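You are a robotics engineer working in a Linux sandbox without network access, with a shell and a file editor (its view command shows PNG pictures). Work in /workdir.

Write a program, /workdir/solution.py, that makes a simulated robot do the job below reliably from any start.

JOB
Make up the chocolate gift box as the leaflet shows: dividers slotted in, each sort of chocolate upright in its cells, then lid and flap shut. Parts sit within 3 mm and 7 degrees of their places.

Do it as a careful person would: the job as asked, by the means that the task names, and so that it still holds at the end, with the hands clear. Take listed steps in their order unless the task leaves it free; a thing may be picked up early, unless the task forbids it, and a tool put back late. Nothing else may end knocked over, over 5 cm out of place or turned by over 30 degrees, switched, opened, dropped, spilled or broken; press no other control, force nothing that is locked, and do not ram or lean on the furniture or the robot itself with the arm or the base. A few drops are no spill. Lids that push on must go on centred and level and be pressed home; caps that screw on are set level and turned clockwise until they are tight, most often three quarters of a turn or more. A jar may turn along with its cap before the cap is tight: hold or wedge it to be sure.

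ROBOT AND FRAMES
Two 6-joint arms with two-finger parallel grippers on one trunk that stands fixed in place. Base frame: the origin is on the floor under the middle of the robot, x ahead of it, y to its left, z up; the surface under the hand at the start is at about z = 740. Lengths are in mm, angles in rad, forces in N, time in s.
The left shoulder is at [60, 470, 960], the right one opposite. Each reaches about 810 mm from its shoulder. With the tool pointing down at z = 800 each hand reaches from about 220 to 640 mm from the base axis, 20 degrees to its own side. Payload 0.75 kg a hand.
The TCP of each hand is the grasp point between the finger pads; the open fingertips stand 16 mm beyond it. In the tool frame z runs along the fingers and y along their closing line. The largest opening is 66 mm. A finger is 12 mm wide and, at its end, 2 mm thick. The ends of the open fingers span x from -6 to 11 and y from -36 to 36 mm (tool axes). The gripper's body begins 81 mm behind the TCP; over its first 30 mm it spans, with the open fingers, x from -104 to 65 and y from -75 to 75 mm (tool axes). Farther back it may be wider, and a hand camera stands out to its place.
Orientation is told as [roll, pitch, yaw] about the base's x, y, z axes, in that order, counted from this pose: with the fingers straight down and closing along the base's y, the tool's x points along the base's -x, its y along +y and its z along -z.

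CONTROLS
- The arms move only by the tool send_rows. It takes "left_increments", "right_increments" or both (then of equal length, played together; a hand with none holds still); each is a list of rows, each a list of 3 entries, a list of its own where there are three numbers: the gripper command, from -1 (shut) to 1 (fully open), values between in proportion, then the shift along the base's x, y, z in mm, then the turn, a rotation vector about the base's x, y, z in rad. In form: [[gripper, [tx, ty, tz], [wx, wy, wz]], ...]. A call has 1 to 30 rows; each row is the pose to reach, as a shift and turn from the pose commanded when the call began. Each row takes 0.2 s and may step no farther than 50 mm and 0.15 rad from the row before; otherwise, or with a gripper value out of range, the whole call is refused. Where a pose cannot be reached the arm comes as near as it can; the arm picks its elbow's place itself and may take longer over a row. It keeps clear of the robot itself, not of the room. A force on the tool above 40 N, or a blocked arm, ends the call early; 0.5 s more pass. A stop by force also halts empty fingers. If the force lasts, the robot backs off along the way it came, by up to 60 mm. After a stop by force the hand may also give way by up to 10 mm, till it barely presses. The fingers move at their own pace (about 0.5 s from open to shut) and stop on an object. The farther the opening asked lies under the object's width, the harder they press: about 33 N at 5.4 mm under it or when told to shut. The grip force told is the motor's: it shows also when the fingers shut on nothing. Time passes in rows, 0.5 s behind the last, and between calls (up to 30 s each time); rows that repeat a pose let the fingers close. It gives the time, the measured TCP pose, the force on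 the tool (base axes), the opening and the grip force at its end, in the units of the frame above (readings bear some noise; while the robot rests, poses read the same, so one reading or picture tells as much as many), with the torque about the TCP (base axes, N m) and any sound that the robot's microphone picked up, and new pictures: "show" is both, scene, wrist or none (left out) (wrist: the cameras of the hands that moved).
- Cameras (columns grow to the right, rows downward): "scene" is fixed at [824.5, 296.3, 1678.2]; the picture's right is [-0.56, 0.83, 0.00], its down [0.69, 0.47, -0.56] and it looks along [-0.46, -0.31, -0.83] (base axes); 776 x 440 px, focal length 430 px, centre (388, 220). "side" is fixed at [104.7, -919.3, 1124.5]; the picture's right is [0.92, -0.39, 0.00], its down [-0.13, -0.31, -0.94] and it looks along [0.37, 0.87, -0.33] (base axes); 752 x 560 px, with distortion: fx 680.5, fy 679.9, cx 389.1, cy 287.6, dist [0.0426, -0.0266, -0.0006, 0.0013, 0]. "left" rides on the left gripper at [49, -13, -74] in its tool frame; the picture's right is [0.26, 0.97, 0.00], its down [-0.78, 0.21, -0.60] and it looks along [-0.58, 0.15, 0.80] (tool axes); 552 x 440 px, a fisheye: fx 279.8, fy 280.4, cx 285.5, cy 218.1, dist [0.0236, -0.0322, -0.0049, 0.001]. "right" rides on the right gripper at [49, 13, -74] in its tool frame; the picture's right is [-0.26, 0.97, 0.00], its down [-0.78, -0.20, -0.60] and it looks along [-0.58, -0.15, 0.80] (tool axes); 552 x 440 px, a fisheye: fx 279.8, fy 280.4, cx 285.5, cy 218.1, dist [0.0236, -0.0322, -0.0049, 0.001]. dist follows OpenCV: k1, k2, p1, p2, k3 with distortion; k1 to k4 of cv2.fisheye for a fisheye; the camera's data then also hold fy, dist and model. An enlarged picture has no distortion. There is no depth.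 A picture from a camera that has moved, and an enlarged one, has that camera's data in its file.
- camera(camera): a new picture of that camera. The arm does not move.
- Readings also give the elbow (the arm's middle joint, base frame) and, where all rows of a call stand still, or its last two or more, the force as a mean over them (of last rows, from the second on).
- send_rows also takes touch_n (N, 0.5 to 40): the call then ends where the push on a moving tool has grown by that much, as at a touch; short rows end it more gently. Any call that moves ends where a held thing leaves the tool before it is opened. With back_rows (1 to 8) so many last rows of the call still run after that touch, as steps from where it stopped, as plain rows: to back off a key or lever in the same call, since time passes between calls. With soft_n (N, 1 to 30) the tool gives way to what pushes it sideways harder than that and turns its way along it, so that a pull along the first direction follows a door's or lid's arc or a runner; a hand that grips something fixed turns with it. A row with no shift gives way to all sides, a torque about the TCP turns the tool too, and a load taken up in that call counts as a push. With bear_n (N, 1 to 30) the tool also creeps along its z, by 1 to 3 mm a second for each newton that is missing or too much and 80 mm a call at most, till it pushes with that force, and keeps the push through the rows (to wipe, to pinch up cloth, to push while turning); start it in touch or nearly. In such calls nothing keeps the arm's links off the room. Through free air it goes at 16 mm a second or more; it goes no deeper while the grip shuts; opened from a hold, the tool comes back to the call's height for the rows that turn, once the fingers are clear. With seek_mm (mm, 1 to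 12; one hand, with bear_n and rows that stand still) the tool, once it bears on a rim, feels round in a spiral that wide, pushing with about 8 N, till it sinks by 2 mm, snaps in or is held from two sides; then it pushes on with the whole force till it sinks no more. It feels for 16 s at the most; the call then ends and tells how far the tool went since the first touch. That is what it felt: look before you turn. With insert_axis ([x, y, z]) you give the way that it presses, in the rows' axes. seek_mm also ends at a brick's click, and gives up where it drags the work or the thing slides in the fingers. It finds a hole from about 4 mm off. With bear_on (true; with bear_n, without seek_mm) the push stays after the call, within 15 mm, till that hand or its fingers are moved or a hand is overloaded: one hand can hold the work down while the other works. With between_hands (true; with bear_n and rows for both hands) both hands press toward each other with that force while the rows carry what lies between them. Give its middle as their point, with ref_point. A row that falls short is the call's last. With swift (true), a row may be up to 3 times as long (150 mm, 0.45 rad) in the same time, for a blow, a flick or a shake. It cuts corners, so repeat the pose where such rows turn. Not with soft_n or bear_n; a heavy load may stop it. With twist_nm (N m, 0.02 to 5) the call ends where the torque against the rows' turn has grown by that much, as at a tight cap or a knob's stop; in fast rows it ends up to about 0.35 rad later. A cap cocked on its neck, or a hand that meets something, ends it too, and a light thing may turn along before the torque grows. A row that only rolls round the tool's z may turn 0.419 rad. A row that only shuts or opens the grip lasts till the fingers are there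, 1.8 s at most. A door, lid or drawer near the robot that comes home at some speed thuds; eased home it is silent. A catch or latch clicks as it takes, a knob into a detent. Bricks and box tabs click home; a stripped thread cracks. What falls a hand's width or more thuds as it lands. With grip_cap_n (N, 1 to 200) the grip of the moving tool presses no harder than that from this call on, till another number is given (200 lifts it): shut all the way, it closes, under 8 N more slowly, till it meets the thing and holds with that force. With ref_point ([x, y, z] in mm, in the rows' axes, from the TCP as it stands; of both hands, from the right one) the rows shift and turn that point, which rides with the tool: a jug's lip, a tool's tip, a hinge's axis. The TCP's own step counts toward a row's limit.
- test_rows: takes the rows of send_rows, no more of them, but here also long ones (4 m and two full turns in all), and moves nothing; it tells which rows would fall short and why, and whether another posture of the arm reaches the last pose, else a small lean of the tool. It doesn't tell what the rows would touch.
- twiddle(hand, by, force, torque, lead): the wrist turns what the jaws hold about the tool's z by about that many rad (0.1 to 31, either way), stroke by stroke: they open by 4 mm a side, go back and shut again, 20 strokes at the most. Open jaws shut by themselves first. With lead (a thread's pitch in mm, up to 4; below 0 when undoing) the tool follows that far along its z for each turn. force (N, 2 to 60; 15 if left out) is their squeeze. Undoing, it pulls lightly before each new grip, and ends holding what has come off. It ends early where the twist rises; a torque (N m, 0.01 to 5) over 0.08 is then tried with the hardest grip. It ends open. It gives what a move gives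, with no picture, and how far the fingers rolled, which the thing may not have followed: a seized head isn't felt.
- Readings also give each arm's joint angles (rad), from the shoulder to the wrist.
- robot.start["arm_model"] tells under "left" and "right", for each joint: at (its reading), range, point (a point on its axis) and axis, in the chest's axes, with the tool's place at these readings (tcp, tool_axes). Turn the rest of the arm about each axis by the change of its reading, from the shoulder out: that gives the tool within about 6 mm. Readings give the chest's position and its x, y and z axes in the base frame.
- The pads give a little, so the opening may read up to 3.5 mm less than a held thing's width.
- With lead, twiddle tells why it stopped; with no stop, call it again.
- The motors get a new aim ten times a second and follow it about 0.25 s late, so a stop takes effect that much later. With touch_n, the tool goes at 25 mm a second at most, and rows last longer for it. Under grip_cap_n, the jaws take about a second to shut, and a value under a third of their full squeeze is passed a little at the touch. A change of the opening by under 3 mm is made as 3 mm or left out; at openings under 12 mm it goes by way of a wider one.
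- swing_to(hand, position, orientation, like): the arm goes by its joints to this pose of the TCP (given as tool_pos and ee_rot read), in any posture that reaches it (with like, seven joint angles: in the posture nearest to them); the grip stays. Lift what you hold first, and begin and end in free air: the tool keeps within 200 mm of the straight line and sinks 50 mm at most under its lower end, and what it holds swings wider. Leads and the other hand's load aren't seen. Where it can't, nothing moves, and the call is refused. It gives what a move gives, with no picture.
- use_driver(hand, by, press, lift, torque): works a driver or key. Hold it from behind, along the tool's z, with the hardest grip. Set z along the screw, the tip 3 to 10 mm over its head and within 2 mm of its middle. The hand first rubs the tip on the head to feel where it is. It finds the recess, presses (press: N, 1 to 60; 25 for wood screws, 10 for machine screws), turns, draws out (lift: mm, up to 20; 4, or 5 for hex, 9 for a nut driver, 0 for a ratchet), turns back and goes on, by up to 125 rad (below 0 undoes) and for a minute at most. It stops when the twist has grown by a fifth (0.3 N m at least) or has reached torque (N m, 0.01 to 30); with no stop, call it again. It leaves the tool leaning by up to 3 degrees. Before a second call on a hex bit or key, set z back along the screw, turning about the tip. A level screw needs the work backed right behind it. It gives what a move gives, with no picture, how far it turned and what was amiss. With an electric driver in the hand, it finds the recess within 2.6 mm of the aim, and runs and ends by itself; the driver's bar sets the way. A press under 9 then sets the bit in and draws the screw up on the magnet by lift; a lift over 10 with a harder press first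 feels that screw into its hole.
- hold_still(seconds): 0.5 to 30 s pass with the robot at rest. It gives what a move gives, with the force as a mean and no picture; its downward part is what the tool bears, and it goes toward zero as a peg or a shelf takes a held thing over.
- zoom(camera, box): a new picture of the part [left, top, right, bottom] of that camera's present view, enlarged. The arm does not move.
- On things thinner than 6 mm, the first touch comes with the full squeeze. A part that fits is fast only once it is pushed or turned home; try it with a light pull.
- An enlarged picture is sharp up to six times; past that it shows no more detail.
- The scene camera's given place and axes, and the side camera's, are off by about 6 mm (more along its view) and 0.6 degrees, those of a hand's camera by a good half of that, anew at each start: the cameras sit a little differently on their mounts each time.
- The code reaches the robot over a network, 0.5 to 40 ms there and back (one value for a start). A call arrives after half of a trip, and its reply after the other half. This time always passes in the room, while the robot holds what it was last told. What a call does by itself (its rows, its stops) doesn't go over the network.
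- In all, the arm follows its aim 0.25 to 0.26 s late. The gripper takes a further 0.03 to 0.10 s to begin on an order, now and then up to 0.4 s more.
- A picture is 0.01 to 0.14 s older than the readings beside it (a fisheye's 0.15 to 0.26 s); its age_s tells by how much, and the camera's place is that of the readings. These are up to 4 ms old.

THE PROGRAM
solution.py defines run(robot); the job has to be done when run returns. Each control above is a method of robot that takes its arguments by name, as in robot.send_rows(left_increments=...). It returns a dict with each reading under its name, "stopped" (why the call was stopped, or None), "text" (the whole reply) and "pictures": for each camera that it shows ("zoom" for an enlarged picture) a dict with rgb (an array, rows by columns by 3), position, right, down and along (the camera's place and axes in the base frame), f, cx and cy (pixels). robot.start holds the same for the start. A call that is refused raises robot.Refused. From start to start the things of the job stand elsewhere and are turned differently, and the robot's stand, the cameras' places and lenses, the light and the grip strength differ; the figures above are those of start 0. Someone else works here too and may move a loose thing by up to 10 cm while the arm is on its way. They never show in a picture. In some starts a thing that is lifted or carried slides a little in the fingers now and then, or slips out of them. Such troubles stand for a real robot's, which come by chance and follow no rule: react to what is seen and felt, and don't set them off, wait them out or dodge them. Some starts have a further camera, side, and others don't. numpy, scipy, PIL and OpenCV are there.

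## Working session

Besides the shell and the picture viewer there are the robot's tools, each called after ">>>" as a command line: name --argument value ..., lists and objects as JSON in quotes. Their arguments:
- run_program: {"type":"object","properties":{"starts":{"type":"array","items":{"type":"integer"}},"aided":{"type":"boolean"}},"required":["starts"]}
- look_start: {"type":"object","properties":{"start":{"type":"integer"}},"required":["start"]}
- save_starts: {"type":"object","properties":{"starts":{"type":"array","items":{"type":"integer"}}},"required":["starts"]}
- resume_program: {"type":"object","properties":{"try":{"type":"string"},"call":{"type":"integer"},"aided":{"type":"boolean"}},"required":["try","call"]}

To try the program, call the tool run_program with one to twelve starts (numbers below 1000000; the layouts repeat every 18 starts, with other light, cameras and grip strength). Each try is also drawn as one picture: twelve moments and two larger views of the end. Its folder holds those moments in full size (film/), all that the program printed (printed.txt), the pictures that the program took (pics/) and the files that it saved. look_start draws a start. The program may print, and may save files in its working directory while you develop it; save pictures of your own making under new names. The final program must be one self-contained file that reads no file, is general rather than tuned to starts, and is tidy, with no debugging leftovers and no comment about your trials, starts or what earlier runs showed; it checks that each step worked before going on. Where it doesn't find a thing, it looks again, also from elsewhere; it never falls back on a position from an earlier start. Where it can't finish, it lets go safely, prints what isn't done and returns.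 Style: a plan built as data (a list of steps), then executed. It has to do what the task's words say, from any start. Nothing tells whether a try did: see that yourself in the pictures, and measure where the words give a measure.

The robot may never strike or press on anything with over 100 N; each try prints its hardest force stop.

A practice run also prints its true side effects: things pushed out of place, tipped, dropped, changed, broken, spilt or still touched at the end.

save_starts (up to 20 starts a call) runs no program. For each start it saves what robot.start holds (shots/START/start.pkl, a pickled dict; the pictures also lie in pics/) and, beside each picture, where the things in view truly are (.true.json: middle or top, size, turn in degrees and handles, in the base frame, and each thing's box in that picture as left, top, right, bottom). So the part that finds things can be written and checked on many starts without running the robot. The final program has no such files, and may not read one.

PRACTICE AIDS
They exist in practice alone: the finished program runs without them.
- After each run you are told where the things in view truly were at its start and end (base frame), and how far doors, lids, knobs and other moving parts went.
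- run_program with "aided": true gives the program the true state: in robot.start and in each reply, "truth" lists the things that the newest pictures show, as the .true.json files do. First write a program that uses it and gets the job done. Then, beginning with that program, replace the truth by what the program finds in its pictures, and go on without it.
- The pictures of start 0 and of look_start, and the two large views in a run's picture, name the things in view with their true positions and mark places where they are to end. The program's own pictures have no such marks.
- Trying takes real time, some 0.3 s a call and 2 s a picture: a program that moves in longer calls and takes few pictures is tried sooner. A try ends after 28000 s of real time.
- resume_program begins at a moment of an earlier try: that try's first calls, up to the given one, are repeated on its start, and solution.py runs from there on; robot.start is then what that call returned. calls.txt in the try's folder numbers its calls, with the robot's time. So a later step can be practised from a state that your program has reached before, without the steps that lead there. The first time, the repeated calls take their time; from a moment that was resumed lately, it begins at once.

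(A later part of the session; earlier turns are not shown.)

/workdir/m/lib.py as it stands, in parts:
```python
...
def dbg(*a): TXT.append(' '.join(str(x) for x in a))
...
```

>>> run_program --starts '[327,318,322,324,321,317]' --aided true

```text
start 327: the program ran to its end; ended at 1419 s after 720 calls; force stops 0; side effects: none; picture: runs/053_start327/film.png
truly, at the start (base frame, mm): chocolate gift box middle [481.0, 5.0, 757.0], turned 111.0 degrees; long divider middle [594.0, 266.0, 766.0], turned -92.0 degrees; long divider middle [552.0, 268.0, 766.0], turned -92.0 degrees; short divider middle [510.0, 269.0, 766.0], turned -92.0 degrees; short divider middle [468.0, 271.0, 766.0], turned -92.0 degrees; short divider middle [426.0, 272.0, 766.0], turned -92.0 degrees; foiled chocolate middle [397.0, -148.0, 768.0], turned -178.0 degrees; star chocolate middle [499.0, -271.0, 767.0], turned 63.0 degrees; nut chocolate middle [360.0, -411.0, 752.0], turned 116.0 degrees; star chocolate middle [446.0, -157.0, 767.0], turned -104.0 degrees; nut chocolate middle [440.0, -241.0, 767.0], turned -76.0 degrees; foiled chocolate middle [558.0, -252.0, 768.0], turned -48.0 degrees; foiled chocolate middle [367.0, -311.0, 753.0], turned 113.0 degrees; nut chocolate middle [479.0, -350.0, 767.0], turned 162.0 degrees; star chocolate middle [650.0, -240.0, 753.0], turned 105.0 degrees; nut chocolate middle [618.0, -432.0, 753.0], turned -163.0 degrees
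truly, at the end (base frame, mm): chocolate gift box middle [336.0, 49.0, 757.0], turned -29.0 degrees; long divider middle [326.0, 32.0, 755.0], turned -29.0 degrees; long divider middle [346.0, 67.0, 755.0], turned -29.0 degrees; short divider middle [301.0, 69.0, 755.0], turned 60.0 degrees; short divider middle [336.0, 49.0, 755.0], turned 61.0 degrees; short divider middle [371.0, 29.0, 755.0], turned 61.0 degrees; foiled chocolate middle [302.0, 116.0, 757.0], turned -29.0 degrees; star chocolate middle [409.0, 55.0, 756.0], turned 77.0 degrees; nut chocolate middle [388.0, 19.0, 756.0], turned 148.0 degrees; star chocolate middle [338.0, 95.0, 756.0], turned 2.0 degrees; nut chocolate middle [373.0, 76.0, 756.0], turned -150.0 degrees; foiled chocolate middle [371.0, -13.0, 757.0], turned 7.0 degrees; foiled chocolate middle [354.0, 39.0, 757.0], turned 147.0 degrees; nut chocolate middle [283.0, 79.0, 756.0], turned -93.0 degrees; star chocolate middle [650.0, -240.0, 753.0], turned 105.0 degrees; nut chocolate middle [618.0, -432.0, 753.0], turned -163.0 degrees
pack chocolate 7: the right arm stopped: stopped in row 4 (right hand): the held thing left the tool; the commanded pose is now the measured one

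start 318: the program ran to its end; ended at 1835 s after 922 calls; force stops 0; side effects: none; picture: runs/053_start318/film.png
truly, at the start (base frame, mm): chocolate gift box middle [407.0, 43.0, 757.0], turned 33.0 degrees; long divider middle [542.0, 330.0, 766.0], turned -99.0 degrees; long divider middle [501.0, 337.0, 766.0], turned -99.0 degrees; short divider middle [460.0, 343.0, 766.0], turned -99.0 degrees; short divider middle [418.0, 350.0, 766.0], turned -99.0 degrees; short divider middle [377.0, 357.0, 766.0], turned -99.0 degrees; foiled chocolate middle [301.0, -182.0, 754.0], turned 90.0 degrees; star chocolate middle [506.0, -319.0, 767.0], turned 27.0 degrees; nut chocolate middle [377.0, -308.0, 767.0], turned -60.0 degrees; star chocolate middle [476.0, -452.0, 753.0], turned 11.0 degrees; nut chocolate middle [404.0, -104.0, 753.0], turned 179.0 degrees; foiled chocolate middle [452.0, -295.0, 768.0], turned -123.0 degrees; foiled chocolate middle [559.0, -332.0, 768.0], turned -92.0 degrees; nut chocolate middle [321.0, -374.0, 752.0], turned -16.0 degrees; star chocolate middle [293.0, -325.0, 753.0], turned -95.0 degrees; nut chocolate middle [596.0, -200.0, 753.0], turned 95.0 degrees
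truly, at the end (base frame, mm): chocolate gift box middle [316.0, 28.0, 757.0], turned -40.0 degrees; long divider middle [303.0, 12.0, 755.0], turned -40.0 degrees; long divider middle [329.0, 44.0, 755.0], turned -40.0 degrees; short divider middle [285.0, 54.0, 755.0], turned -130.0 degrees; short divider middle [316.0, 28.0, 755.0], turned -130.0 degrees; short divider middle [347.0, 2.0, 755.0], turned -130.0 degrees; foiled chocolate middle [416.0, -366.0, 769.0], turned 150.0 degrees; star chocolate middle [389.0, 20.0, 756.0], turned 49.0 degrees; nut chocolate middle [358.0, 45.0, 756.0], turned 50.0 degrees; star chocolate middle [476.0, -452.0, 753.0], turned 11.0 degrees; nut chocolate middle [365.0, -12.0, 756.0], turned 87.0 degrees; foiled chocolate middle [298.0, 99.0, 757.0], turned -12.0 degrees; foiled chocolate middle [301.0, 42.0, 757.0], turned -88.0 degrees; nut chocolate middle [271.0, 67.0, 756.0], turned -100.0 degrees; star chocolate middle [246.0, 32.0, 756.0], turned -40.0 degrees; nut chocolate middle [276.0, 11.0, 756.0], turned 68.0 degrees
pack chocolate 1: the right arm stopped: stopped in row 8 (right hand): the held thing left the tool; the commanded pose is now the measured one
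pack chocolate 9: the box isn't where it was

start 322: the program ran to its end; ended at 1778 s after 864 calls; force stops 0; side effects: none; picture: runs/053_start322/film.png
truly, at the start (base frame, mm): chocolate gift box middle [394.0, 142.0, 757.0], turned 110.0 degrees; long divider middle [537.0, 427.0, 766.0], turned -81.0 degrees; long divider middle [496.0, 420.0, 766.0], turned -81.0 degrees; short divider middle [454.0, 414.0, 766.0], turned -81.0 degrees; short divider middle [413.0, 407.0, 766.0], turned -81.0 degrees; short divider middle [371.0, 401.0, 766.0], turned -81.0 degrees; foiled chocolate middle [470.0, -132.0, 768.0], turned -94.0 degrees; star chocolate middle [604.0, -187.0, 753.0], turned -85.0 degrees; nut chocolate middle [526.0, -260.0, 767.0], turned 20.0 degrees; star chocolate middle [344.0, -69.0, 767.0], turned -137.0 degrees; nut chocolate middle [390.0, 10.0, 753.0], turned 2.0 degrees; foiled chocolate middle [464.0, -214.0, 768.0], turned -143.0 degrees; foiled chocolate middle [576.0, -261.0, 753.0], turned -5.0 degrees; nut chocolate middle [383.0, -302.0, 767.0], turned -73.0 degrees; star chocolate middle [311.0, -344.0, 753.0], turned -34.0 degrees; nut chocolate middle [563.0, -20.0, 753.0], turned 3.0 degrees
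truly, at the end (base frame, mm): chocolate gift box middle [340.0, 129.0, 757.0], turned -50.0 degrees; long divider middle [325.0, 116.0, 755.0], turned -50.0 degrees; long divider middle [356.0, 143.0, 755.0], turned -50.0 degrees; short divider middle [314.0, 160.0, 755.0], turned -139.0 degrees; short divider middle [340.0, 129.0, 755.0], turned 40.0 degrees; short divider middle [366.0, 99.0, 755.0], turned 40.0 degrees; foiled chocolate middle [333.0, 202.0, 757.0], turned 112.0 degrees; star chocolate middle [411.0, 111.0, 756.0], turned 103.0 degrees; nut chocolate middle [300.0, 177.0, 756.0], turned 104.0 degrees; star chocolate middle [358.0, 172.0, 756.0], turned -67.0 degrees; nut chocolate middle [414.0, -364.0, 754.0], turned -31.0 degrees; foiled chocolate middle [327.0, 152.0, 757.0], turned -70.0 degrees; foiled chocolate middle [353.0, 114.0, 757.0], turned 81.0 degrees; nut chocolate middle [385.0, 140.0, 756.0], turned 13.0 degrees; star chocolate middle [311.0, -344.0, 753.0], turned -34.0 degrees; nut chocolate middle [379.0, 83.0, 756.0], turned -106.0 degrees
pack chocolate 2: the foil chocolate isn't where it was

start 324: the program ran to its end; ended at 1302 s after 718 calls; force stops 0; side effects: none; picture: runs/053_start324/film.png
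truly, at the start (base frame, mm): chocolate gift box middle [475.0, 35.0, 757.0], turned -80.0 degrees; long divider middle [532.0, 324.0, 766.0], turned -93.0 degrees; long divider middle [490.0, 326.0, 766.0], turned -93.0 degrees; short divider middle [448.0, 328.0, 766.0], turned -93.0 degrees; short divider middle [406.0, 330.0, 766.0], turned -93.0 degrees; short divider middle [365.0, 332.0, 766.0], turned -93.0 degrees; foiled chocolate middle [636.0, -386.0, 753.0], turned -88.0 degrees; star chocolate middle [476.0, -288.0, 767.0], turned 47.0 degrees; nut chocolate middle [491.0, -343.0, 767.0], turned 0.0 degrees; star chocolate middle [287.0, -111.0, 752.0], turned 23.0 degrees; nut chocolate middle [426.0, -252.0, 767.0], turned -105.0 degrees; foiled chocolate middle [310.0, -347.0, 753.0], turned 58.0 degrees; foiled chocolate middle [297.0, -467.0, 753.0], turned 146.0 degrees; nut chocolate middle [575.0, -321.0, 752.0], turned 78.0 degrees; star chocolate middle [382.0, -315.0, 767.0], turned 129.0 degrees; nut chocolate middle [278.0, -242.0, 752.0], turned -123.0 degrees
truly, at the end (base frame, mm): chocolate gift box middle [353.0, 13.0, 757.0], turned -31.0 degrees; long divider middle [343.0, -4.0, 755.0], turned -31.0 degrees; long divider middle [363.0, 31.0, 755.0], turned -31.0 degrees; short divider middle [318.0, 34.0, 755.0], turned -121.0 degrees; short divider middle [353.0, 14.0, 755.0], turned -121.0 degrees; short divider middle [388.0, -7.0, 755.0], turned -121.0 degrees; foiled chocolate middle [385.0, -55.0, 757.0], turned 42.0 degrees; star chocolate middle [427.0, 17.0, 756.0], turned -46.0 degrees; nut chocolate middle [300.0, 44.0, 756.0], turned 104.0 degrees; star chocolate middle [287.0, -111.0, 752.0], turned 23.0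 degrees; nut chocolate middle [390.0, 39.0, 756.0], turned -46.0 degrees; foiled chocolate middle [322.0, 78.0, 757.0], turned 6.0 degrees; foiled chocolate middle [371.0, 3.0, 757.0], turned -102.0 degrees; nut chocolate middle [575.0, -321.0, 752.0], turned 78.0 degrees; star chocolate middle [279.0, 11.0, 756.0], turned 130.0 degrees; nut chocolate middle [278.0, -242.0, 752.0], turned -123.0 degrees

start 321: the program ran to its end; ended at 1739 s after 808 calls; force stops 0; side effects: none; picture: runs/053_start321/film.png
truly, at the start (base frame, mm): chocolate gift box middle [398.0, 46.0, 757.0], turned -166.0 degrees; long divider middle [485.0, 337.0, 766.0], turned -91.0 degrees; long divider middle [443.0, 337.0, 766.0], turned -91.0 degrees; short divider middle [401.0, 338.0, 766.0], turned -91.0 degrees; short divider middle [359.0, 338.0, 766.0], turned -91.0 degrees; short divider middle [317.0, 339.0, 766.0], turned -91.0 degrees; foiled chocolate middle [380.0, -390.0, 753.0], turned -178.0 degrees; star chocolate middle [458.0, -232.0, 767.0], turned 12.0 degrees; nut chocolate middle [407.0, -309.0, 767.0], turned -127.0 degrees; star chocolate middle [336.0, -127.0, 767.0], turned -90.0 degrees; nut chocolate middle [388.0, -182.0, 767.0], turned 57.0 degrees; foiled chocolate middle [272.0, -361.0, 753.0], turned 172.0 degrees; foiled chocolate middle [507.0, -320.0, 768.0], turned -20.0 degrees; nut chocolate middle [540.0, -249.0, 752.0], turned -1.0 degrees; star chocolate middle [325.0, -221.0, 767.0], turned 53.0 degrees; nut chocolate middle [427.0, -32.0, 752.0], turned -87.0 degrees
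truly, at the end (base frame, mm): chocolate gift box middle [303.0, 54.0, 757.0], turned -36.0 degrees; long divider middle [291.0, 37.0, 755.0], turned -36.0 degrees; long divider middle [315.0, 70.0, 755.0], turned -36.0 degrees; short divider middle [270.0, 77.0, 755.0], turned -126.0 degrees; short divider middle [303.0, 54.0, 755.0], turned 54.0 degrees; short divider middle [336.0, 30.0, 755.0], turned 54.0 degrees; foiled chocolate middle [380.0, -390.0, 753.0], turned -178.0 degrees; star chocolate middle [229.0, 53.0, 756.0], turned 111.0 degrees; nut chocolate middle [355.0, 20.0, 756.0], turned 144.0 degrees; star chocolate middle [309.0, 98.0, 756.0], turned -16.0 degrees; nut chocolate middle [343.0, 76.0, 756.0], turned 160.0 degrees; foiled chocolate middle [285.0, 66.0, 757.0], turned 94.0 degrees; foiled chocolate middle [272.0, 122.0, 757.0], turned 73.0 degrees; nut chocolate middle [250.0, 87.0, 756.0], turned 101.0 degrees; star chocolate middle [379.0, 55.0, 756.0], turned 79.0 degrees; nut chocolate middle [427.0, -32.0, 752.0], turned -87.0 degrees
the left fingertips don't stand out in the picture
draw the box near: the box isn't where it was
pack chocolate 9: the star chocolate doesn't stand in its cell
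pack chocolate 9: the box isn't where it was

start 317: the program ran to its end; ended at 2294 s after 1026 calls; force stops 1, the hardest at 43 N; side effects: none; picture: runs/053_start317/film.png
truly, at the start (base frame, mm): chocolate gift box middle [411.0, 86.0, 757.0], turned 77.0 degrees; long divider middle [542.0, 342.0, 766.0], turned -96.0 degrees; long divider middle [500.0, 347.0, 766.0], turned -96.0 degrees; short divider middle [459.0, 351.0, 766.0], turned -96.0 degrees; short divider middle [417.0, 356.0, 766.0], turned -96.0 degrees; short divider middle [375.0, 360.0, 766.0], turned -96.0 degrees; foiled chocolate middle [450.0, -189.0, 768.0], turned -90.0 degrees; star chocolate middle [534.0, -235.0, 767.0], turned -178.0 degrees; nut chocolate middle [315.0, -276.0, 753.0], turned -88.0 degrees; star chocolate middle [618.0, -84.0, 752.0], turned 46.0 degrees; nut chocolate middle [495.0, -138.0, 767.0], turned 126.0 degrees; foiled chocolate middle [559.0, -308.0, 768.0], turned 162.0 degrees; foiled chocolate middle [582.0, -252.0, 753.0], turned -74.0 degrees; nut chocolate middle [305.0, -329.0, 753.0], turned 91.0 degrees; star chocolate middle [379.0, -306.0, 767.0], turned -10.0 degrees; nut chocolate middle [347.0, -182.0, 767.0], turned -21.0 degrees
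truly, at the end (base frame, mm): chocolate gift box middle [347.0, 65.0, 757.0], turned -20.0 degrees; long divider middle [340.0, 46.0, 755.0], turned -20.0 degrees; long divider middle [354.0, 83.0, 755.0], turned -20.0 degrees; short divider middle [309.0, 78.0, 755.0], turned -110.0 degrees; short divider middle [347.0, 65.0, 755.0], turned -110.0 degrees; short divider middle [385.0, 51.0, 755.0], turned 70.0 degrees; foiled chocolate middle [302.0, 124.0, 757.0], turned -92.0 degrees; star chocolate middle [341.0, 111.0, 756.0], turned -46.0 degrees; nut chocolate middle [417.0, -328.0, 769.0], turned -31.0 degrees; star chocolate middle [618.0, -84.0, 752.0], turned 46.0 degrees; nut chocolate middle [289.0, 86.0, 756.0], turned -113.0 degrees; foiled chocolate middle [366.0, 58.0, 757.0], turned 158.0 degrees; foiled chocolate middle [327.0, 71.0, 757.0], turned -19.0 degrees; nut chocolate middle [406.0, 44.0, 756.0], turned 128.0 degrees; star chocolate middle [414.0, 82.0, 756.0], turned 48.0 degrees; nut chocolate middle [380.0, 94.0, 756.0], turned 80.0 degrees
draw the box near: the box isn't where it was
slot in divider 1 (long): the long divider isn't where it was
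slot in divider 4 (short): the short divider isn't where it was
slot in divider 5 (short): the short divider isn't where it was
pack chocolate 5: the left arm stopped: stopped in row 4 (left hand): the force on the tool passed its limit at 43 N (the readings are from after the stop); the commanded pose is now the measured one
pack chocolate 8: the right arm stopped: stopped in row 10 (right hand): the held thing left the tool; the commanded pose is now the measured one
```

```bash
cd /workdir && cp solution_052.py solution.py; for s in 327 318 322 324 321 317; do echo "== $s"; grep -h "^RESULT" runs/053_start$s/dbg.txt | cut -c8-150; done
```

```text
== 327
0 left from [-4.4  3.6] to [-1.4  1.7] calls 22 box [ 2.3 -2.6  0.1] dsag [-3.6  1.4 -2.8 -0.5 -0.4 -5.2] w 50.2
1 left from [-1.8  3.4] to [-0.4 -0.4] calls 18 box [ 2.1 -3.8  0.1] dsag [-2.1  5.   4.  -0.1 -0.5  2.9] w 50.2
5 right from [-2.7  4. ] to [ 0.3 -0.9] calls 19 box [-0.4 -0.  -0.1] dsag [ 6.3 -0.9  4.5 -1.8 -7.4  2.6] w 50.4
2 left from [-1.  -3.7] to [-0.4  0. ] calls 23 box [-2.8 -4.8 -0.3] dsag [-1.7  4.4 -4.5  2.7  3.8 -2. ] w 50.4
3 left from [3.  3.8] to [-2.3 -0.2] calls 28 box [-4.6  3.3  0.8] dsag [-4.6  2.5  5.9 -2.1 -0.3  4.3] w 50.0
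3 left from [-2.3 -0.2] to [-0.1 -0.4] calls 20 box [ 0.2 -0.4 -0. ] dsag [ 6.2  5.6 -5.9  1.5  2.   0.7] w 50.4
6 right from [1.7 3.4] to [2.1 3.1] calls 16 box [ 0.1 -2.5 -0.7] dsag [-1.   0.8 -4.1  1.2 -1.7 -1.1] w 50.0
6 right from [2.  3.2] to [ 1.2 -0.3] calls 18 box [ 0.3 -1.6 -0.5] dsag [-0.8  0.3  4.5 -4.8 -4.   1.6] w 50.4
4 left from [ 4.1 -1.6] to [0.8 0.1] calls 19 box [3.9 1.2 0.3] dsag [ 4.  12.4 12.5 -1.4 -2.1 -2.2] w 50.2
7 right from [0.9 3.6] to [-0.1 -0.7] calls 19 box [0.3 0.7 0. ] dsag [-2.3 -2.5 -0.6  1.2  3.2 -4. ] w 50.4
== 318
1 left from [ 3.2 -2.3] to [-1.1 -1.6] calls 20 box [1.1 2.3 0.2] dsag [ 4.8 12.7 -2.1 -0.9  6.6  3.5] w 49.9
0 left from [-4.4  2.4] to [-3.9  3.4] calls 26 box [ 2.9 -3.1 -0.1] dsag [-4.4  4.4 -3.1 -4.8  3.   4.7] w 49.7
0 left from [-3.9  3.4] to [-2.6  1.1] calls 22 box [ 0.9 -0.3  0. ] dsag [ 4.3  1.4  4.5  3.  -4.  -3. ] w 50.2
0 left from [-2.6  1.1] to [0.7 1. ] calls 13 box [-0.3 -0.2  0.1] dsag [ 3.  -1.1 -3.2 -0.9  0.4  2. ] w 50.2
2 left from [ 2.  -2.5] to [-0.2 -0.7] calls 25 box [2.5 0.5 0.2] dsag [ 5.  -0.7  6.3  1.8 -2.1  6.4] w 50.2
3 left from [-1.1 -2.1] to [-0.1 -1.4] calls 22 box [-4.2  2.8  0.9] dsag [-6.9 -3.5 11.7  4.7 -1.8 -1.8] w 49.7
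4 right from [-1.4  2.4] to [-1.3  2.3] calls 22 box [-3.4  4.4  0. ] dsag [ 2.3 -0.6 -6.8  0.5  5.  -2.6] w 50.2
4 right from [-1.3  2.3] to [1.1 0.2] calls 18 box [ 1.  -0.5  0.5] dsag [-0.9  1.2 -2.9  1.5  0.2 -8.3] w 50.2
5 right from [-3.6  1.8] to [-0.2  0.8] calls 14 box [-0.5 -0.1 -0.2] dsag [ 1.7 -2.3 16.8 -1.4 -5.3 -0.7] w 50.0
7 right from [2.3 3.1] to [ 1.4 -0.3] calls 20 box [ 0.   0.1 -0.1] dsag [ 0.8  1.2 -5.6  0.4  5.3  3.4] w 50.4
9 left from [3.7 2.5] to [-0.   1.7] calls 28 box [-3.8 -3.5 -0.2] dsag [ 2.3  4.8 -2.7 -3.4  2.8  6.7] w 50.2
8 right from [2.7 1.2] to [99. 99.] calls 22 box [ 0.5 -0.3  0. ] dsag [-22.   -8.2  -3.5 -12.8   4.5  -0.9] w 49.7
== 322
1 left from [-2.4 -2. ] to [-0.6  0.2] calls 18 box [ 0.3 -5.5  0.1] dsag [-2.9  7.7 -3.9 -0.8 -2.2  5.4] w 50.1
0 left from [-3.2  3.7] to [0.2 1.6] calls 18 box [ 4.7 -5.7  0.3] dsag [ 2.2 -7.   6.4 -2.5  1.5 -3.4] w 50.3
5 left from [-2.4  2.5] to [1.7 0.4] calls 6 box [ 3.6 -4.9 -0.2] dsag [-0.3  4.1  3.   2.6 -7.2 -0.7] w 31.5
2 left from [-2.3  1.6] to [ 0.4 -0.1] calls 21 box [ 2.8 -5.4 -0.2] dsag [ 1.8  6.3 -4.  -0.9  5.9  7.1] w 50.1
4 left from [ 2.4 -4.4] to [ 2.3 -4. ] calls 26 box [ 0.9  2.2 -0.3] dsag [ 1.7 -8.3  0.1  2.4  0.7  2.9] w 50.1
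4 left from [ 2.2 -4. ] to [-1.2  0.2] calls 18 box [ 0.2  0.2 -0. ] dsag [-3.2  4.4 -4.2 -5.3 -1.4  3.6] w 50.2
6 left from [-3.7  1.1] to [3.9 0.2] calls 22 box [ 5.  -2.6 -0.3] dsag [ 4.7 21.2 -4.6  3.8  1.8  9.1] w 50.3
6 left from [4.  0.1] to [ 0.2 -0.1] calls 15 box [ 0.2 -0.   0.1] dsag [ 1.4  0.5  3.8 -1.3 -4.2  0.3] w 50.2
11 left from [ 2.4 -2. ] to [ 0.5 -0. ] calls 19 box [ 5.2 -6.7 -0.1] dsag [-0.6 -4.1  2.1  6.3  2.6 -4.9] w 50.1
7 left from [ 3.  -2.3] to [-0.9 -0.5] calls 17 box [ 4.7 -6.1 -0.3] dsag [ -3.3 -11.4  11.    4.5  -6.   -1.3] w 50.1
3 left from [-1.1 -2.6] to [-1.2  0.4] calls 13 box [-0.1  0.1  0. ] dsag [-1.3  0.9  0.5 -0.8 -2.3 -2.7] w 50.2
== 324
2 right from [-1.5 -3.1] to [-0.8  0.2] calls 20 box [-4.4  0.9 -0.3] dsag [-1.3 -4.9 10.8 -1.5 -4.4 -2. ] w 50.4
1 right from [-2.8  1.7] to [-0.2 -1.7] calls 19 box [-0.5  1.3 -0.1] dsag [ 0.2 -1.  -2.3 -3.2  9.1  1.9] w 50.0
3 right from [3. 4.] to [1.1 0.3] calls 21 box [ 0.8 -1.1 -0. ] dsag [-1.3 -7.8 15.4  2.9 -5.5 -5.1] w 50.4
8 right from [-3.1 -3.1] to [-1.2  1.1] calls 23 box [-0.2 -1.5  0.8] dsag [-1.  -1.3  0.5 -0.5 -4.7  2.7] w 50.0
0 left from [ 2.  -2.5] to [ 1.7 -0.7] calls 23 box [ 2.1 -4.1  0. ] dsag [ 1.6 -1.8 -1.5  0.9  1.2 -0.4] w 50.3
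4 right from [-2.4  1. ] to [0.  0.1] calls 17 box [-0.5 -1.7 -0.3] dsag [-0.8 -1.   0.4 -0.8  0.9 -2.2] w 50.3
5 right from [2.9 3.2] to [ 0.4 -0.6] calls 24 box [ 0.2 -1.4  0.1] dsag [-0.1 -5.8  1.2  3.2  3.3 -2. ] w 50.3
6 right from [ 3.2 -1.2] to [0.6 0.7] calls 22 box [ 5.1 -1.3  0.2] dsag [-0.6 -2.9 -1.7  5.   1.8  1.6] w 50.3
== 321
1 left from [2.6 2.6] to [ 1.1 -0. ] calls 16 box [-3.4 -3.6 -0.1] dsag [ 2.8 -0.1 -0.9  0.3  4.3  4.8] w 50.2
2 left from [ 0.6 -2.4] to [-0.5 -0.2] calls 16 box [3.4 0.1 0.1] dsag [-3.2  9.1 -2.8  1.5  1.8 -1.4] w 50.2
3 left from [1.3 4.8] to [-1.4  0.8] calls 18 box [-0.1  0.1 -0.2] dsag [-1.9  9.7  4.   0.1 -2.4 -0.5] w 50.0
8 left from [-3.   2.4] to [ 0.3 -0.3] calls 21 box [2.1 2.2 0.3] dsag [ 2.6  6.4 -2.5  1.9 -3.2  4.7] w 49.8
4 right from [-2.6  2.1] to [-0.1 -0.8] calls 17 box [-0.1  0.5 -0.1] dsag [ 3.5  2.1 -2.9 -0.7 -0.2  0.7] w 50.0
7 left from [-2.8 -3.4] to [-0.8  2.9] calls 26 box [-1.7 -3.8  0.6] dsag [-1.   5.7  7.1 -2.2  1.  -1.3] w 50.2
7 left from [-0.8  2.9] to [0.2 0.6] calls 23 box [ 1.   4.9 -0.5] dsag [-1.3  3.3 -4.3  2.5  0.2 -1.3] w 50.3
0 left from [-4.2  3.3] to [-1.7  0.4] calls 22 box [ 2.4 -3.7  0.1] dsag [-0.2  5.4  0.2 -0.1 -3.   0.5] w 50.2
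5 left from [ 1.1 -2.2] to [-1.5  0.3] calls 24 box [-3.3  1.7  0. ] dsag [-0.3  3.1  2.2  2.7  2.2 -0.2] w 50.2
10 right from [ 2.7 -1.7] to [99. 99.] calls 23 box [ 14.4 -15.   -2.6] dsag [-23.4  -8.6  -0.1 -10.3  -1.8  -0.1] w 49.6
== 317
2 left from [-2.2 -1.7] to [ 0.5 -0.5] calls 25 box [-2.9  3.6  1. ] dsag [-10.1   6.3   8.4  -5.  -10.2  -1.5] w 50.1
4 right from [-2.2  1.7] to [-0.4 -0. ] calls 21 box [ 0.3 -0.3  0. ] dsag [-3.6  1.9 -3.1  3.1  2.  -3.5] w 50.1
0 left from [ 0.2 -2.2] to [-0.2 -1. ] calls 24 box [ 1.5 -2.8  0.5] dsag [ 1.2  1.9 -2.5  1.   2.5  5.4] w 50.1
1 left from [ 0.2 -3.8] to [-1.1  0.2] calls 19 box [-3.4 -2.8  0.7] dsag [-6.2  1.6  4.3 -1.  -3.   5. ] w 50.4
3 left from [-1.3 -3.2] to [-3.7 -1.6] calls 27 box [-1.9 15.3  7.4] dsag [-25.8   4.1  -1.4  -9.8   5.2  -4. ] w 49.8
5 right from [3.3 1.6] to [ 0.2 -1. ] calls 16 box [-0.5 -0.5 -0. ] dsag [-0.9 -4.9 -0.3 -1.2  1.6  0.6] w 50.1
6 left from [-2.9  0.3] to [0.6 1.7] calls 20 box [-1.2 -0.9  0.2] dsag [ 0.4 16.5  3.5  0.4 14.   1.3] w 50.1
7 right from [1.7 2.2] to [1.3 0.6] calls 15 box [ 0.1 -0.3 -0.1] dsag [ -2.1 -10.3  12.    2.9  -3.1   0.8] w 50.1
```

```bash
cd /workdir && python3 - <<'E'
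for s,key in ((318,'RESULT 8 right'),(321,'RESULT 10 right'),(317,'RESULT 3 left')):
    L=open(f'runs/053_start{s}/dbg.txt').read().split('\n')
    i=[k for k,l in enumerate(L) if l.startswith(key)][0];j=max(k for k in range(i) if L[k].startswith('DRAW'))
    print('==',s);print('\n'.join(l.strip()[:170].split(' band')[0] for l in L[j:i+1]))
E
```

```text
== 318
DRAW 8 [2.7 1.2 0. ] call 853 pic 191
want [ -1.4   9.   35.4  -0.8 -59.9  -6.6] miss [ 0.9 -2.2  3.8  0.2 -5.4 -2. ] sag [-4.  23.8 16.1 -0.8 -5.8 -1.7]
placed 8 star [2.8 1.2] 1.0 0.6 [('star', [276.0, 38.0, 756.0], 0)]
want [  1.   44.2   0.4  -6.4 -33.6   5.7] miss [ 0.   1.9 -9.4  1.6  6.1  1. ] sag [-4.  24.9  8.6 -0.  -4.3 -1.3]
want [-0.  -1.9  9.4 -1.6 -6.1 -1. ] miss [-0.1  0.1 -3.4 -0.8  1.8  0.6] sag [-4.  25.   6.9 -0.4 -3.9 -1. ]
settle right 2 [0.7 0.9 1.7] call 857
want [ -0.   14.3   7.1   0.7 -19.9  -0.5] miss [ 0.8 -9.6  4.3 -1.2  1.   2.1] sag [-4.  17.3  9.1 -1.  -3.6 -1. ]
want [-0.8  9.6 -4.3  1.2 -1.  -2.1] miss [ 0.8 -8.2  1.8 -1.2  2.1  2.2] sag [-3.5 10.8  9.9 -1.6 -3.1  0.1]
want [-0.8  8.2 -1.8  1.2 -2.1 -2.2] miss [ 0.7 -6.9 -0.4 -1.3  3.   2.1] sag [-3.1  6.6  9.7 -2.2 -2.3  1.2]
want [-0.7  6.9  0.4  1.3 -3.  -2.1] miss [-0.3 -5.9 -1.9  2.2  2.1 -0.1] sag [-3.3  3.1  9.7 -1.1 -1.8  1.1]
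want [ 0.3  5.9  1.9 -2.2 -2.1  0.1] miss [-0.1 -3.4 -6.9  0.5  7.1 -1.2] sag [-3.3  1.   6.3 -0.9 -0.   1.1]
settle right 5 [1.4 3.8 3.3] call 862
grip right 0.0 23.8 5.8 [280.1  35.  784.3] call 863
want [  6.   -2.2  12.7   1.9 -10.7   7.3] miss [ -6.    2.5 -13.3  -1.8  10.9  -2.3] sag [-6.8  2.5 -4.3 -1.8  8.7 -0. ]
want [  6.   -2.5  13.3   1.8 -10.9   2.3] miss [-5.7 -3.2 -2.1 -2.5 -1.  -1.9] sag [-10.3   0.6  -5.4  -3.    8.5  -1. ]
want [5.7 3.2 2.1 2.5 1.  1.9] miss [-5.6 -4.6  1.2 -2.3 -5.  -1.8] sag [-13.6  -2.2  -4.8  -4.2   7.2  -1.9]
want [ 5.6  4.6 -1.2  2.3  5.   1.8] miss [-4.2 -0.  -7.7 -5.1  3.5  0.6] sag [-16.2  -2.2  -8.7  -6.7   8.1  -1.6]
want [ 4.2  0.   7.7  5.1 -3.5 -0.6] miss [-4.5 -1.  -5.7 -4.   0.8 -0.1] sag [-18.9  -2.2 -11.5  -8.7   8.3  -1.6]
want [ 4.5  1.   5.7  4.  -0.8  0.1] miss [-4.5 -5.8  3.7 -3.  -9.2 -0.6] sag [-21.6  -5.6  -9.6 -10.2   0.9  -1.6]
want [ 4.5  5.8 -3.7  3.   9.2  0.6] miss [-4.4 -5.9  4.  -3.  -9.3 -0.4] sag [-24.2  -9.2  -7.6 -11.7  -6.5  -1.6]
want [ 4.4  5.9 -4.   3.   9.3  0.4] miss [-3.7 -5.2  2.7 -4.1 -7.   0.6] sag [-26.5 -12.3  -6.3 -13.7  -8.3  -1.6]
settle right 8 [ 3.3  2.1 10.6] call 871
grip right 27.4 27.7 0.1 [277.4  36.2 784.2] call 872
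want [  0.  -26.8  -8.    0.1  34.8  -0.2] miss [20.1 25.1 10.  13.6  3.2  0.3] sag [-26.5   3.7   1.7 -13.7  -7.5  -1.6]
want [  0.  -44.3 -16.4  -0.1  60.7   0.4] miss [20.9 16.5 11.3 13.9  9.4  0.6] sag [-26.5  16.9  10.8 -13.7   0.   -1.6]
RESULT 8 right from [2.7 1.2] to [99. 99.] calls 22 box [ 0.5 -0.3  0. ] dsag [-22.   -8.2  -3.5 -12.8   4.5  -0.9] w 49.7
== 321
DRAW 10 [ 2.7 -1.7  0. ] call 694 pic 177
want [  0.9   3.4  26.6   2.  -44.7   0.2] miss [ 0.8 -3.9  3.   1.5 -5.6 -0.9] sag [-0.2 26.8 10.2  1.   1.7 -0.8]
placed 10 star [ 2.6 -1.8] 0.97 0.6 []
want [  1.5  49.4  -6.8  -6.7 -25.7   4. ] miss [-1.7 -4.4  1.9 -3.8 -1.2  2.3] sag [-0.2 24.1 11.2 -0.9  1.4  0.4]
want [ 1.7  4.4 -1.9  3.8  1.2 -2.3] miss [ -0.    4.1 -10.2  -1.2   7.3   2. ] sag [-0.2 26.5  3.  -1.5  3.2  1.4]
want [ 0.  -4.1 10.2  1.2 -7.3 -2. ] miss [-0.  -4.6  8.7  2.9 -7.4 -3.2] sag [-0.2 23.8  9.9 -0.   1.3 -0.2]
settle right 3 [0.7 0.1 4.8] call 699
want [ -0.   19.   -4.7  -2.9 -10.9   3.3] miss [-0.2 -6.8  2.6 -3.1  1.2  3.9] sag [-0.2 19.7 11.2 -1.6  1.6  1.7]
want [ 0.2  6.8 -2.6  3.1 -1.2 -3.9] miss [  0.4   0.7 -12.3  -2.2  10.6   2. ] sag [-0.2 20.1  1.3 -2.7 10.1  2.7]
want [ -0.4  -0.7  12.3   2.2 -10.6  -2. ] miss [-0.5 -2.4 -5.6  0.4 -1.7 -2.7] sag [-0.2 18.6 -1.5 -2.5  9.7  1.4]
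want [ 0.5  2.4  5.6 -0.4  1.7  2.7] miss [-0.9 -4.9  0.  -0.4 -8.2  2.3] sag [-0.2 15.7 -1.5 -2.5  3.1  2.6]
want [ 0.9  4.9 -0.   0.4  8.2 -2.3] miss [-0.6 -5.3  0.8 -0.4 -8.6  2.7] sag [-0.6 12.5 -1.5 -2.5 -3.7  3.9]
settle right 5 [ 2.7  2.7 13.4] call 704
grip right 0.0 23.6 7.6 [330.2   8.5 783.6] call 705
want [  5.5  10.2 -15.8   2.1  17.4   4.7] miss [-5.2 -3.6  3.  -2.2  2.3 -3.5] sag [-3.7 10.4  0.  -3.6 -3.2  2.1]
want [ 5.2  3.6 -3.   2.2 -2.3  3.5] miss [-5.9 -1.9 -0.4 -0.6  5.5 -2.8] sag [-7.2  9.2 -0.2 -3.9 -1.8  0.7]
want [ 5.9  1.9  0.4  0.6 -5.5  2.8] miss [-5.2 -2.5  1.1 -2.1  3.2 -1.6] sag [-10.4   7.8  -0.2  -3.9  -1.   -0.1]
want [ 5.2  2.5 -1.1  2.1 -3.2  1.6] miss [-5.1 -1.7 -0.4 -2.1  4.   0.5] sag [-13.4   6.7  -0.4  -5.   -0.    0.2]
want [ 5.1  1.7  0.4  2.1 -4.  -0.5] miss [-4.7 -2.2  0.5 -2.9  1.5  1.2] sag [-16.2   5.4  -0.4  -6.4   0.4   0.2]
want [ 4.7  2.2 -0.5  2.9 -1.5 -1.2] miss [-5.  -1.  -1.9 -1.4  4.  -1.6] sag [-19.2   4.9  -0.4  -7.1   1.4  -0.6]
want [ 5.   1.   1.9  1.4 -4.   1.6] miss [-4.3 -1.2 -1.1 -2.9  2.  -0.4] sag [-21.8   4.1  -0.9  -8.6   1.9  -0.8]
want [ 4.3  1.2  1.1  2.9 -2.   0.4] miss [-4.  -1.  -1.4 -2.9  2.2 -0.1] sag [-24.2   3.5  -1.6 -10.    2.4  -0.8]
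settle right 8 [2.8 1.  3.9] call 713
grip right 27.2 27.5 0.1 [319.3  12.9 778.7] call 714
want [  0.  -27.4  -6.7  -0.   34.1   0. ] miss [18.1 18.6 10.2 10.2 -5.   0.8] sag [-24.2  18.4   6.6 -10.    1.2  -0.8]
want [  0.  -44.7 -15.6  -0.2  60.2   0.7] miss [21.7  3.5  4.1  9.9  0.5  0.7] sag [-24.2  20.5   8.6 -10.    1.3  -0.8]
placed 10 star [-0.1 -2.3] 0.51 -0.5 []
RESULT 10 right from [ 2.7 -1.7] to [99. 99.] calls 23 box [ 14.4 -15.   -2.6] dsag [-23.4  -8.6  -0.1 -10.3  -1.8  -0.1] w 49.6
== 317
DRAW 3 [-1.3 -3.2  0. ] call 694 pic 200
placed 3 star [-1.3 -3.7] 0.99 0.52 [('star', [394.0, 65.0, 756.0], 0)]
want [ -1.8  38.7  -9.2 -21.5  -4.7  -9.2] miss [ 0.7  0.9  6.9  4.6 -3.2  2.6] sag [ 0.4 16.6 13.3 -0.5 -1.8  2.9]
want [-0.7 -0.9 -6.9 -4.6  3.2 -2.6] miss [-3.5 -0.5 -7.  -0.5 -2.2 -8. ] sag [-1.7 16.3  9.8 -0.8 -2.3 -1.1]
want [3.5 0.5 7.  0.5 2.2 8. ] miss [ 2.9  0.2  1.3 -1.   4.1  3.6] sag [ 0.  16.3 10.5 -0.8 -1.3  0.7]
want [-2.9 -0.2 -1.3  1.  -4.1 -3.6] miss [ 2.5  1.4 -6.7 -1.5  7.8  3.6] sag [ 1.5 16.3  7.2 -1.5  0.7  2.5]
want [-2.5 -1.4  6.7  1.5 -7.8 -3.6] miss [-2.9  0.6 -2.4  8.3  2.8 -8.4] sag [-0.2 16.7  6.   5.1  1.4 -4.3]
settle left 5 [0.2 0.3 8.1] call 704
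want [  2.7  13.6   7.8  -8.4 -22.5   8.5] miss [-0.1 -5.7  1.9 -8.1 -0.7  5.1] sag [-0.3 13.3  7.  -1.3  1.2 -1.7]
want [ 0.1  5.7 -1.9  8.1  0.7 -5.1] miss [-1.5 -4.8  0.3 -4.1  0.7  3.9] sag [-0.3 10.4  7.1 -3.4  1.4  0.2]
want [ 1.5  4.8 -0.3  4.1 -0.7 -3.9] miss [-1.5 -1.9 -5.7 -2.9  6.6  1.5] sag [-1.2  9.2  7.1 -4.8  3.   0.9]
want [ 1.5  1.9  5.7  2.9 -6.6 -1.5] miss [-1.3 -3.5 -1.9 -1.7  1.7  1. ] sag [-2.   7.1  6.1 -5.7  3.4  1.4]
want [ 1.3  3.5  1.9  1.7 -1.7 -1. ] miss [-1.3 -3.2 -2.4 -1.1  0.7  0.7] sag [-2.7  5.2  4.9 -6.3  3.6  1.8]
settle left 5 [1.6 2.4 5.3] call 709
grip left 0.0 24.0 5.3 [390.7  64.8 787.4] call 710
want [10.1  0.   3.9 -6.9 -1.   9.8] miss [-9.8 -0.5 -3.   6.6 -0.4 -6.4] sag [-10.6   5.2   3.4  -3.    3.5  -1.4]
want [ 9.8  0.5  3.  -6.6  0.4  6.4] miss [-5.2 -0.6 -2.5 -5.3 -0.5  3.7] sag [-13.7   5.2   2.1  -5.6   3.5   0.5]
want [ 5.2  0.6  2.5  5.3  0.5 -3.7] miss [-4.8 -2.1  0.8 -3.3 -5.2 -3.8] sag [-16.6   3.9   2.5  -7.3   3.5  -1.5]
want [ 4.8  2.1 -0.8  3.3  5.2  3.8] miss [-4.8 -0.9 -1.6 -2.1 -2.5  6.6] sag [-19.5   3.4   1.8  -8.3   2.9   1.9]
want [ 4.8  0.9  1.6  2.1  2.5 -6.6] miss [-4.4 -1.7 -0.8  0.7 -3.5 -5.2] sag [-22.1   2.3   1.3  -8.    2.   -0.8]
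want [ 4.4  1.7  0.8 -0.7  3.5  5.2] miss [-0.8 -3.3  2.3 -6.4 -2.2 -1.3] sag [-22.6   0.4   2.5 -11.2   1.4  -1.4]
want [ 0.8  3.3 -2.3  6.4  2.2  1.3] miss [ 0.4 -0.4 -2.6 -2.9  1.6  1.3] sag [-22.3   0.2   1.2 -12.7   1.9  -0.8]
settle left 7 [0.7 0.9 3. ] call 717
grip left 27.3 27.3 0.1 [394.   67.9 787.3] call 718
want [  0.  -28.2  -7.8   0.2  35.9  -0.5] miss [19.  21.4  5.5 15.3 -0.5  1.3] sag [-22.3  16.2   3.9 -12.7   1.7  -0.8]
want [  0.  -45.9 -17.1  -0.   63.1   0.1] miss [14.6  4.8  5.1 15.2  6.1  1.1] sag [-22.3  19.1   6.5 -12.7   3.3  -0.8]
placed 3 star [-3.7 -1.6] 0.98 0.53 [('star', [407.0, 91.0, 756.0], 0)]
RESULT 3 left from [-1.3 -3.2] to [-3.7 -1.6] calls 27 box [-1.9 15.3  7.4] dsag [-25.8   4.1  -1.4  -9.8   5.2  -4. ] w 49.8
```

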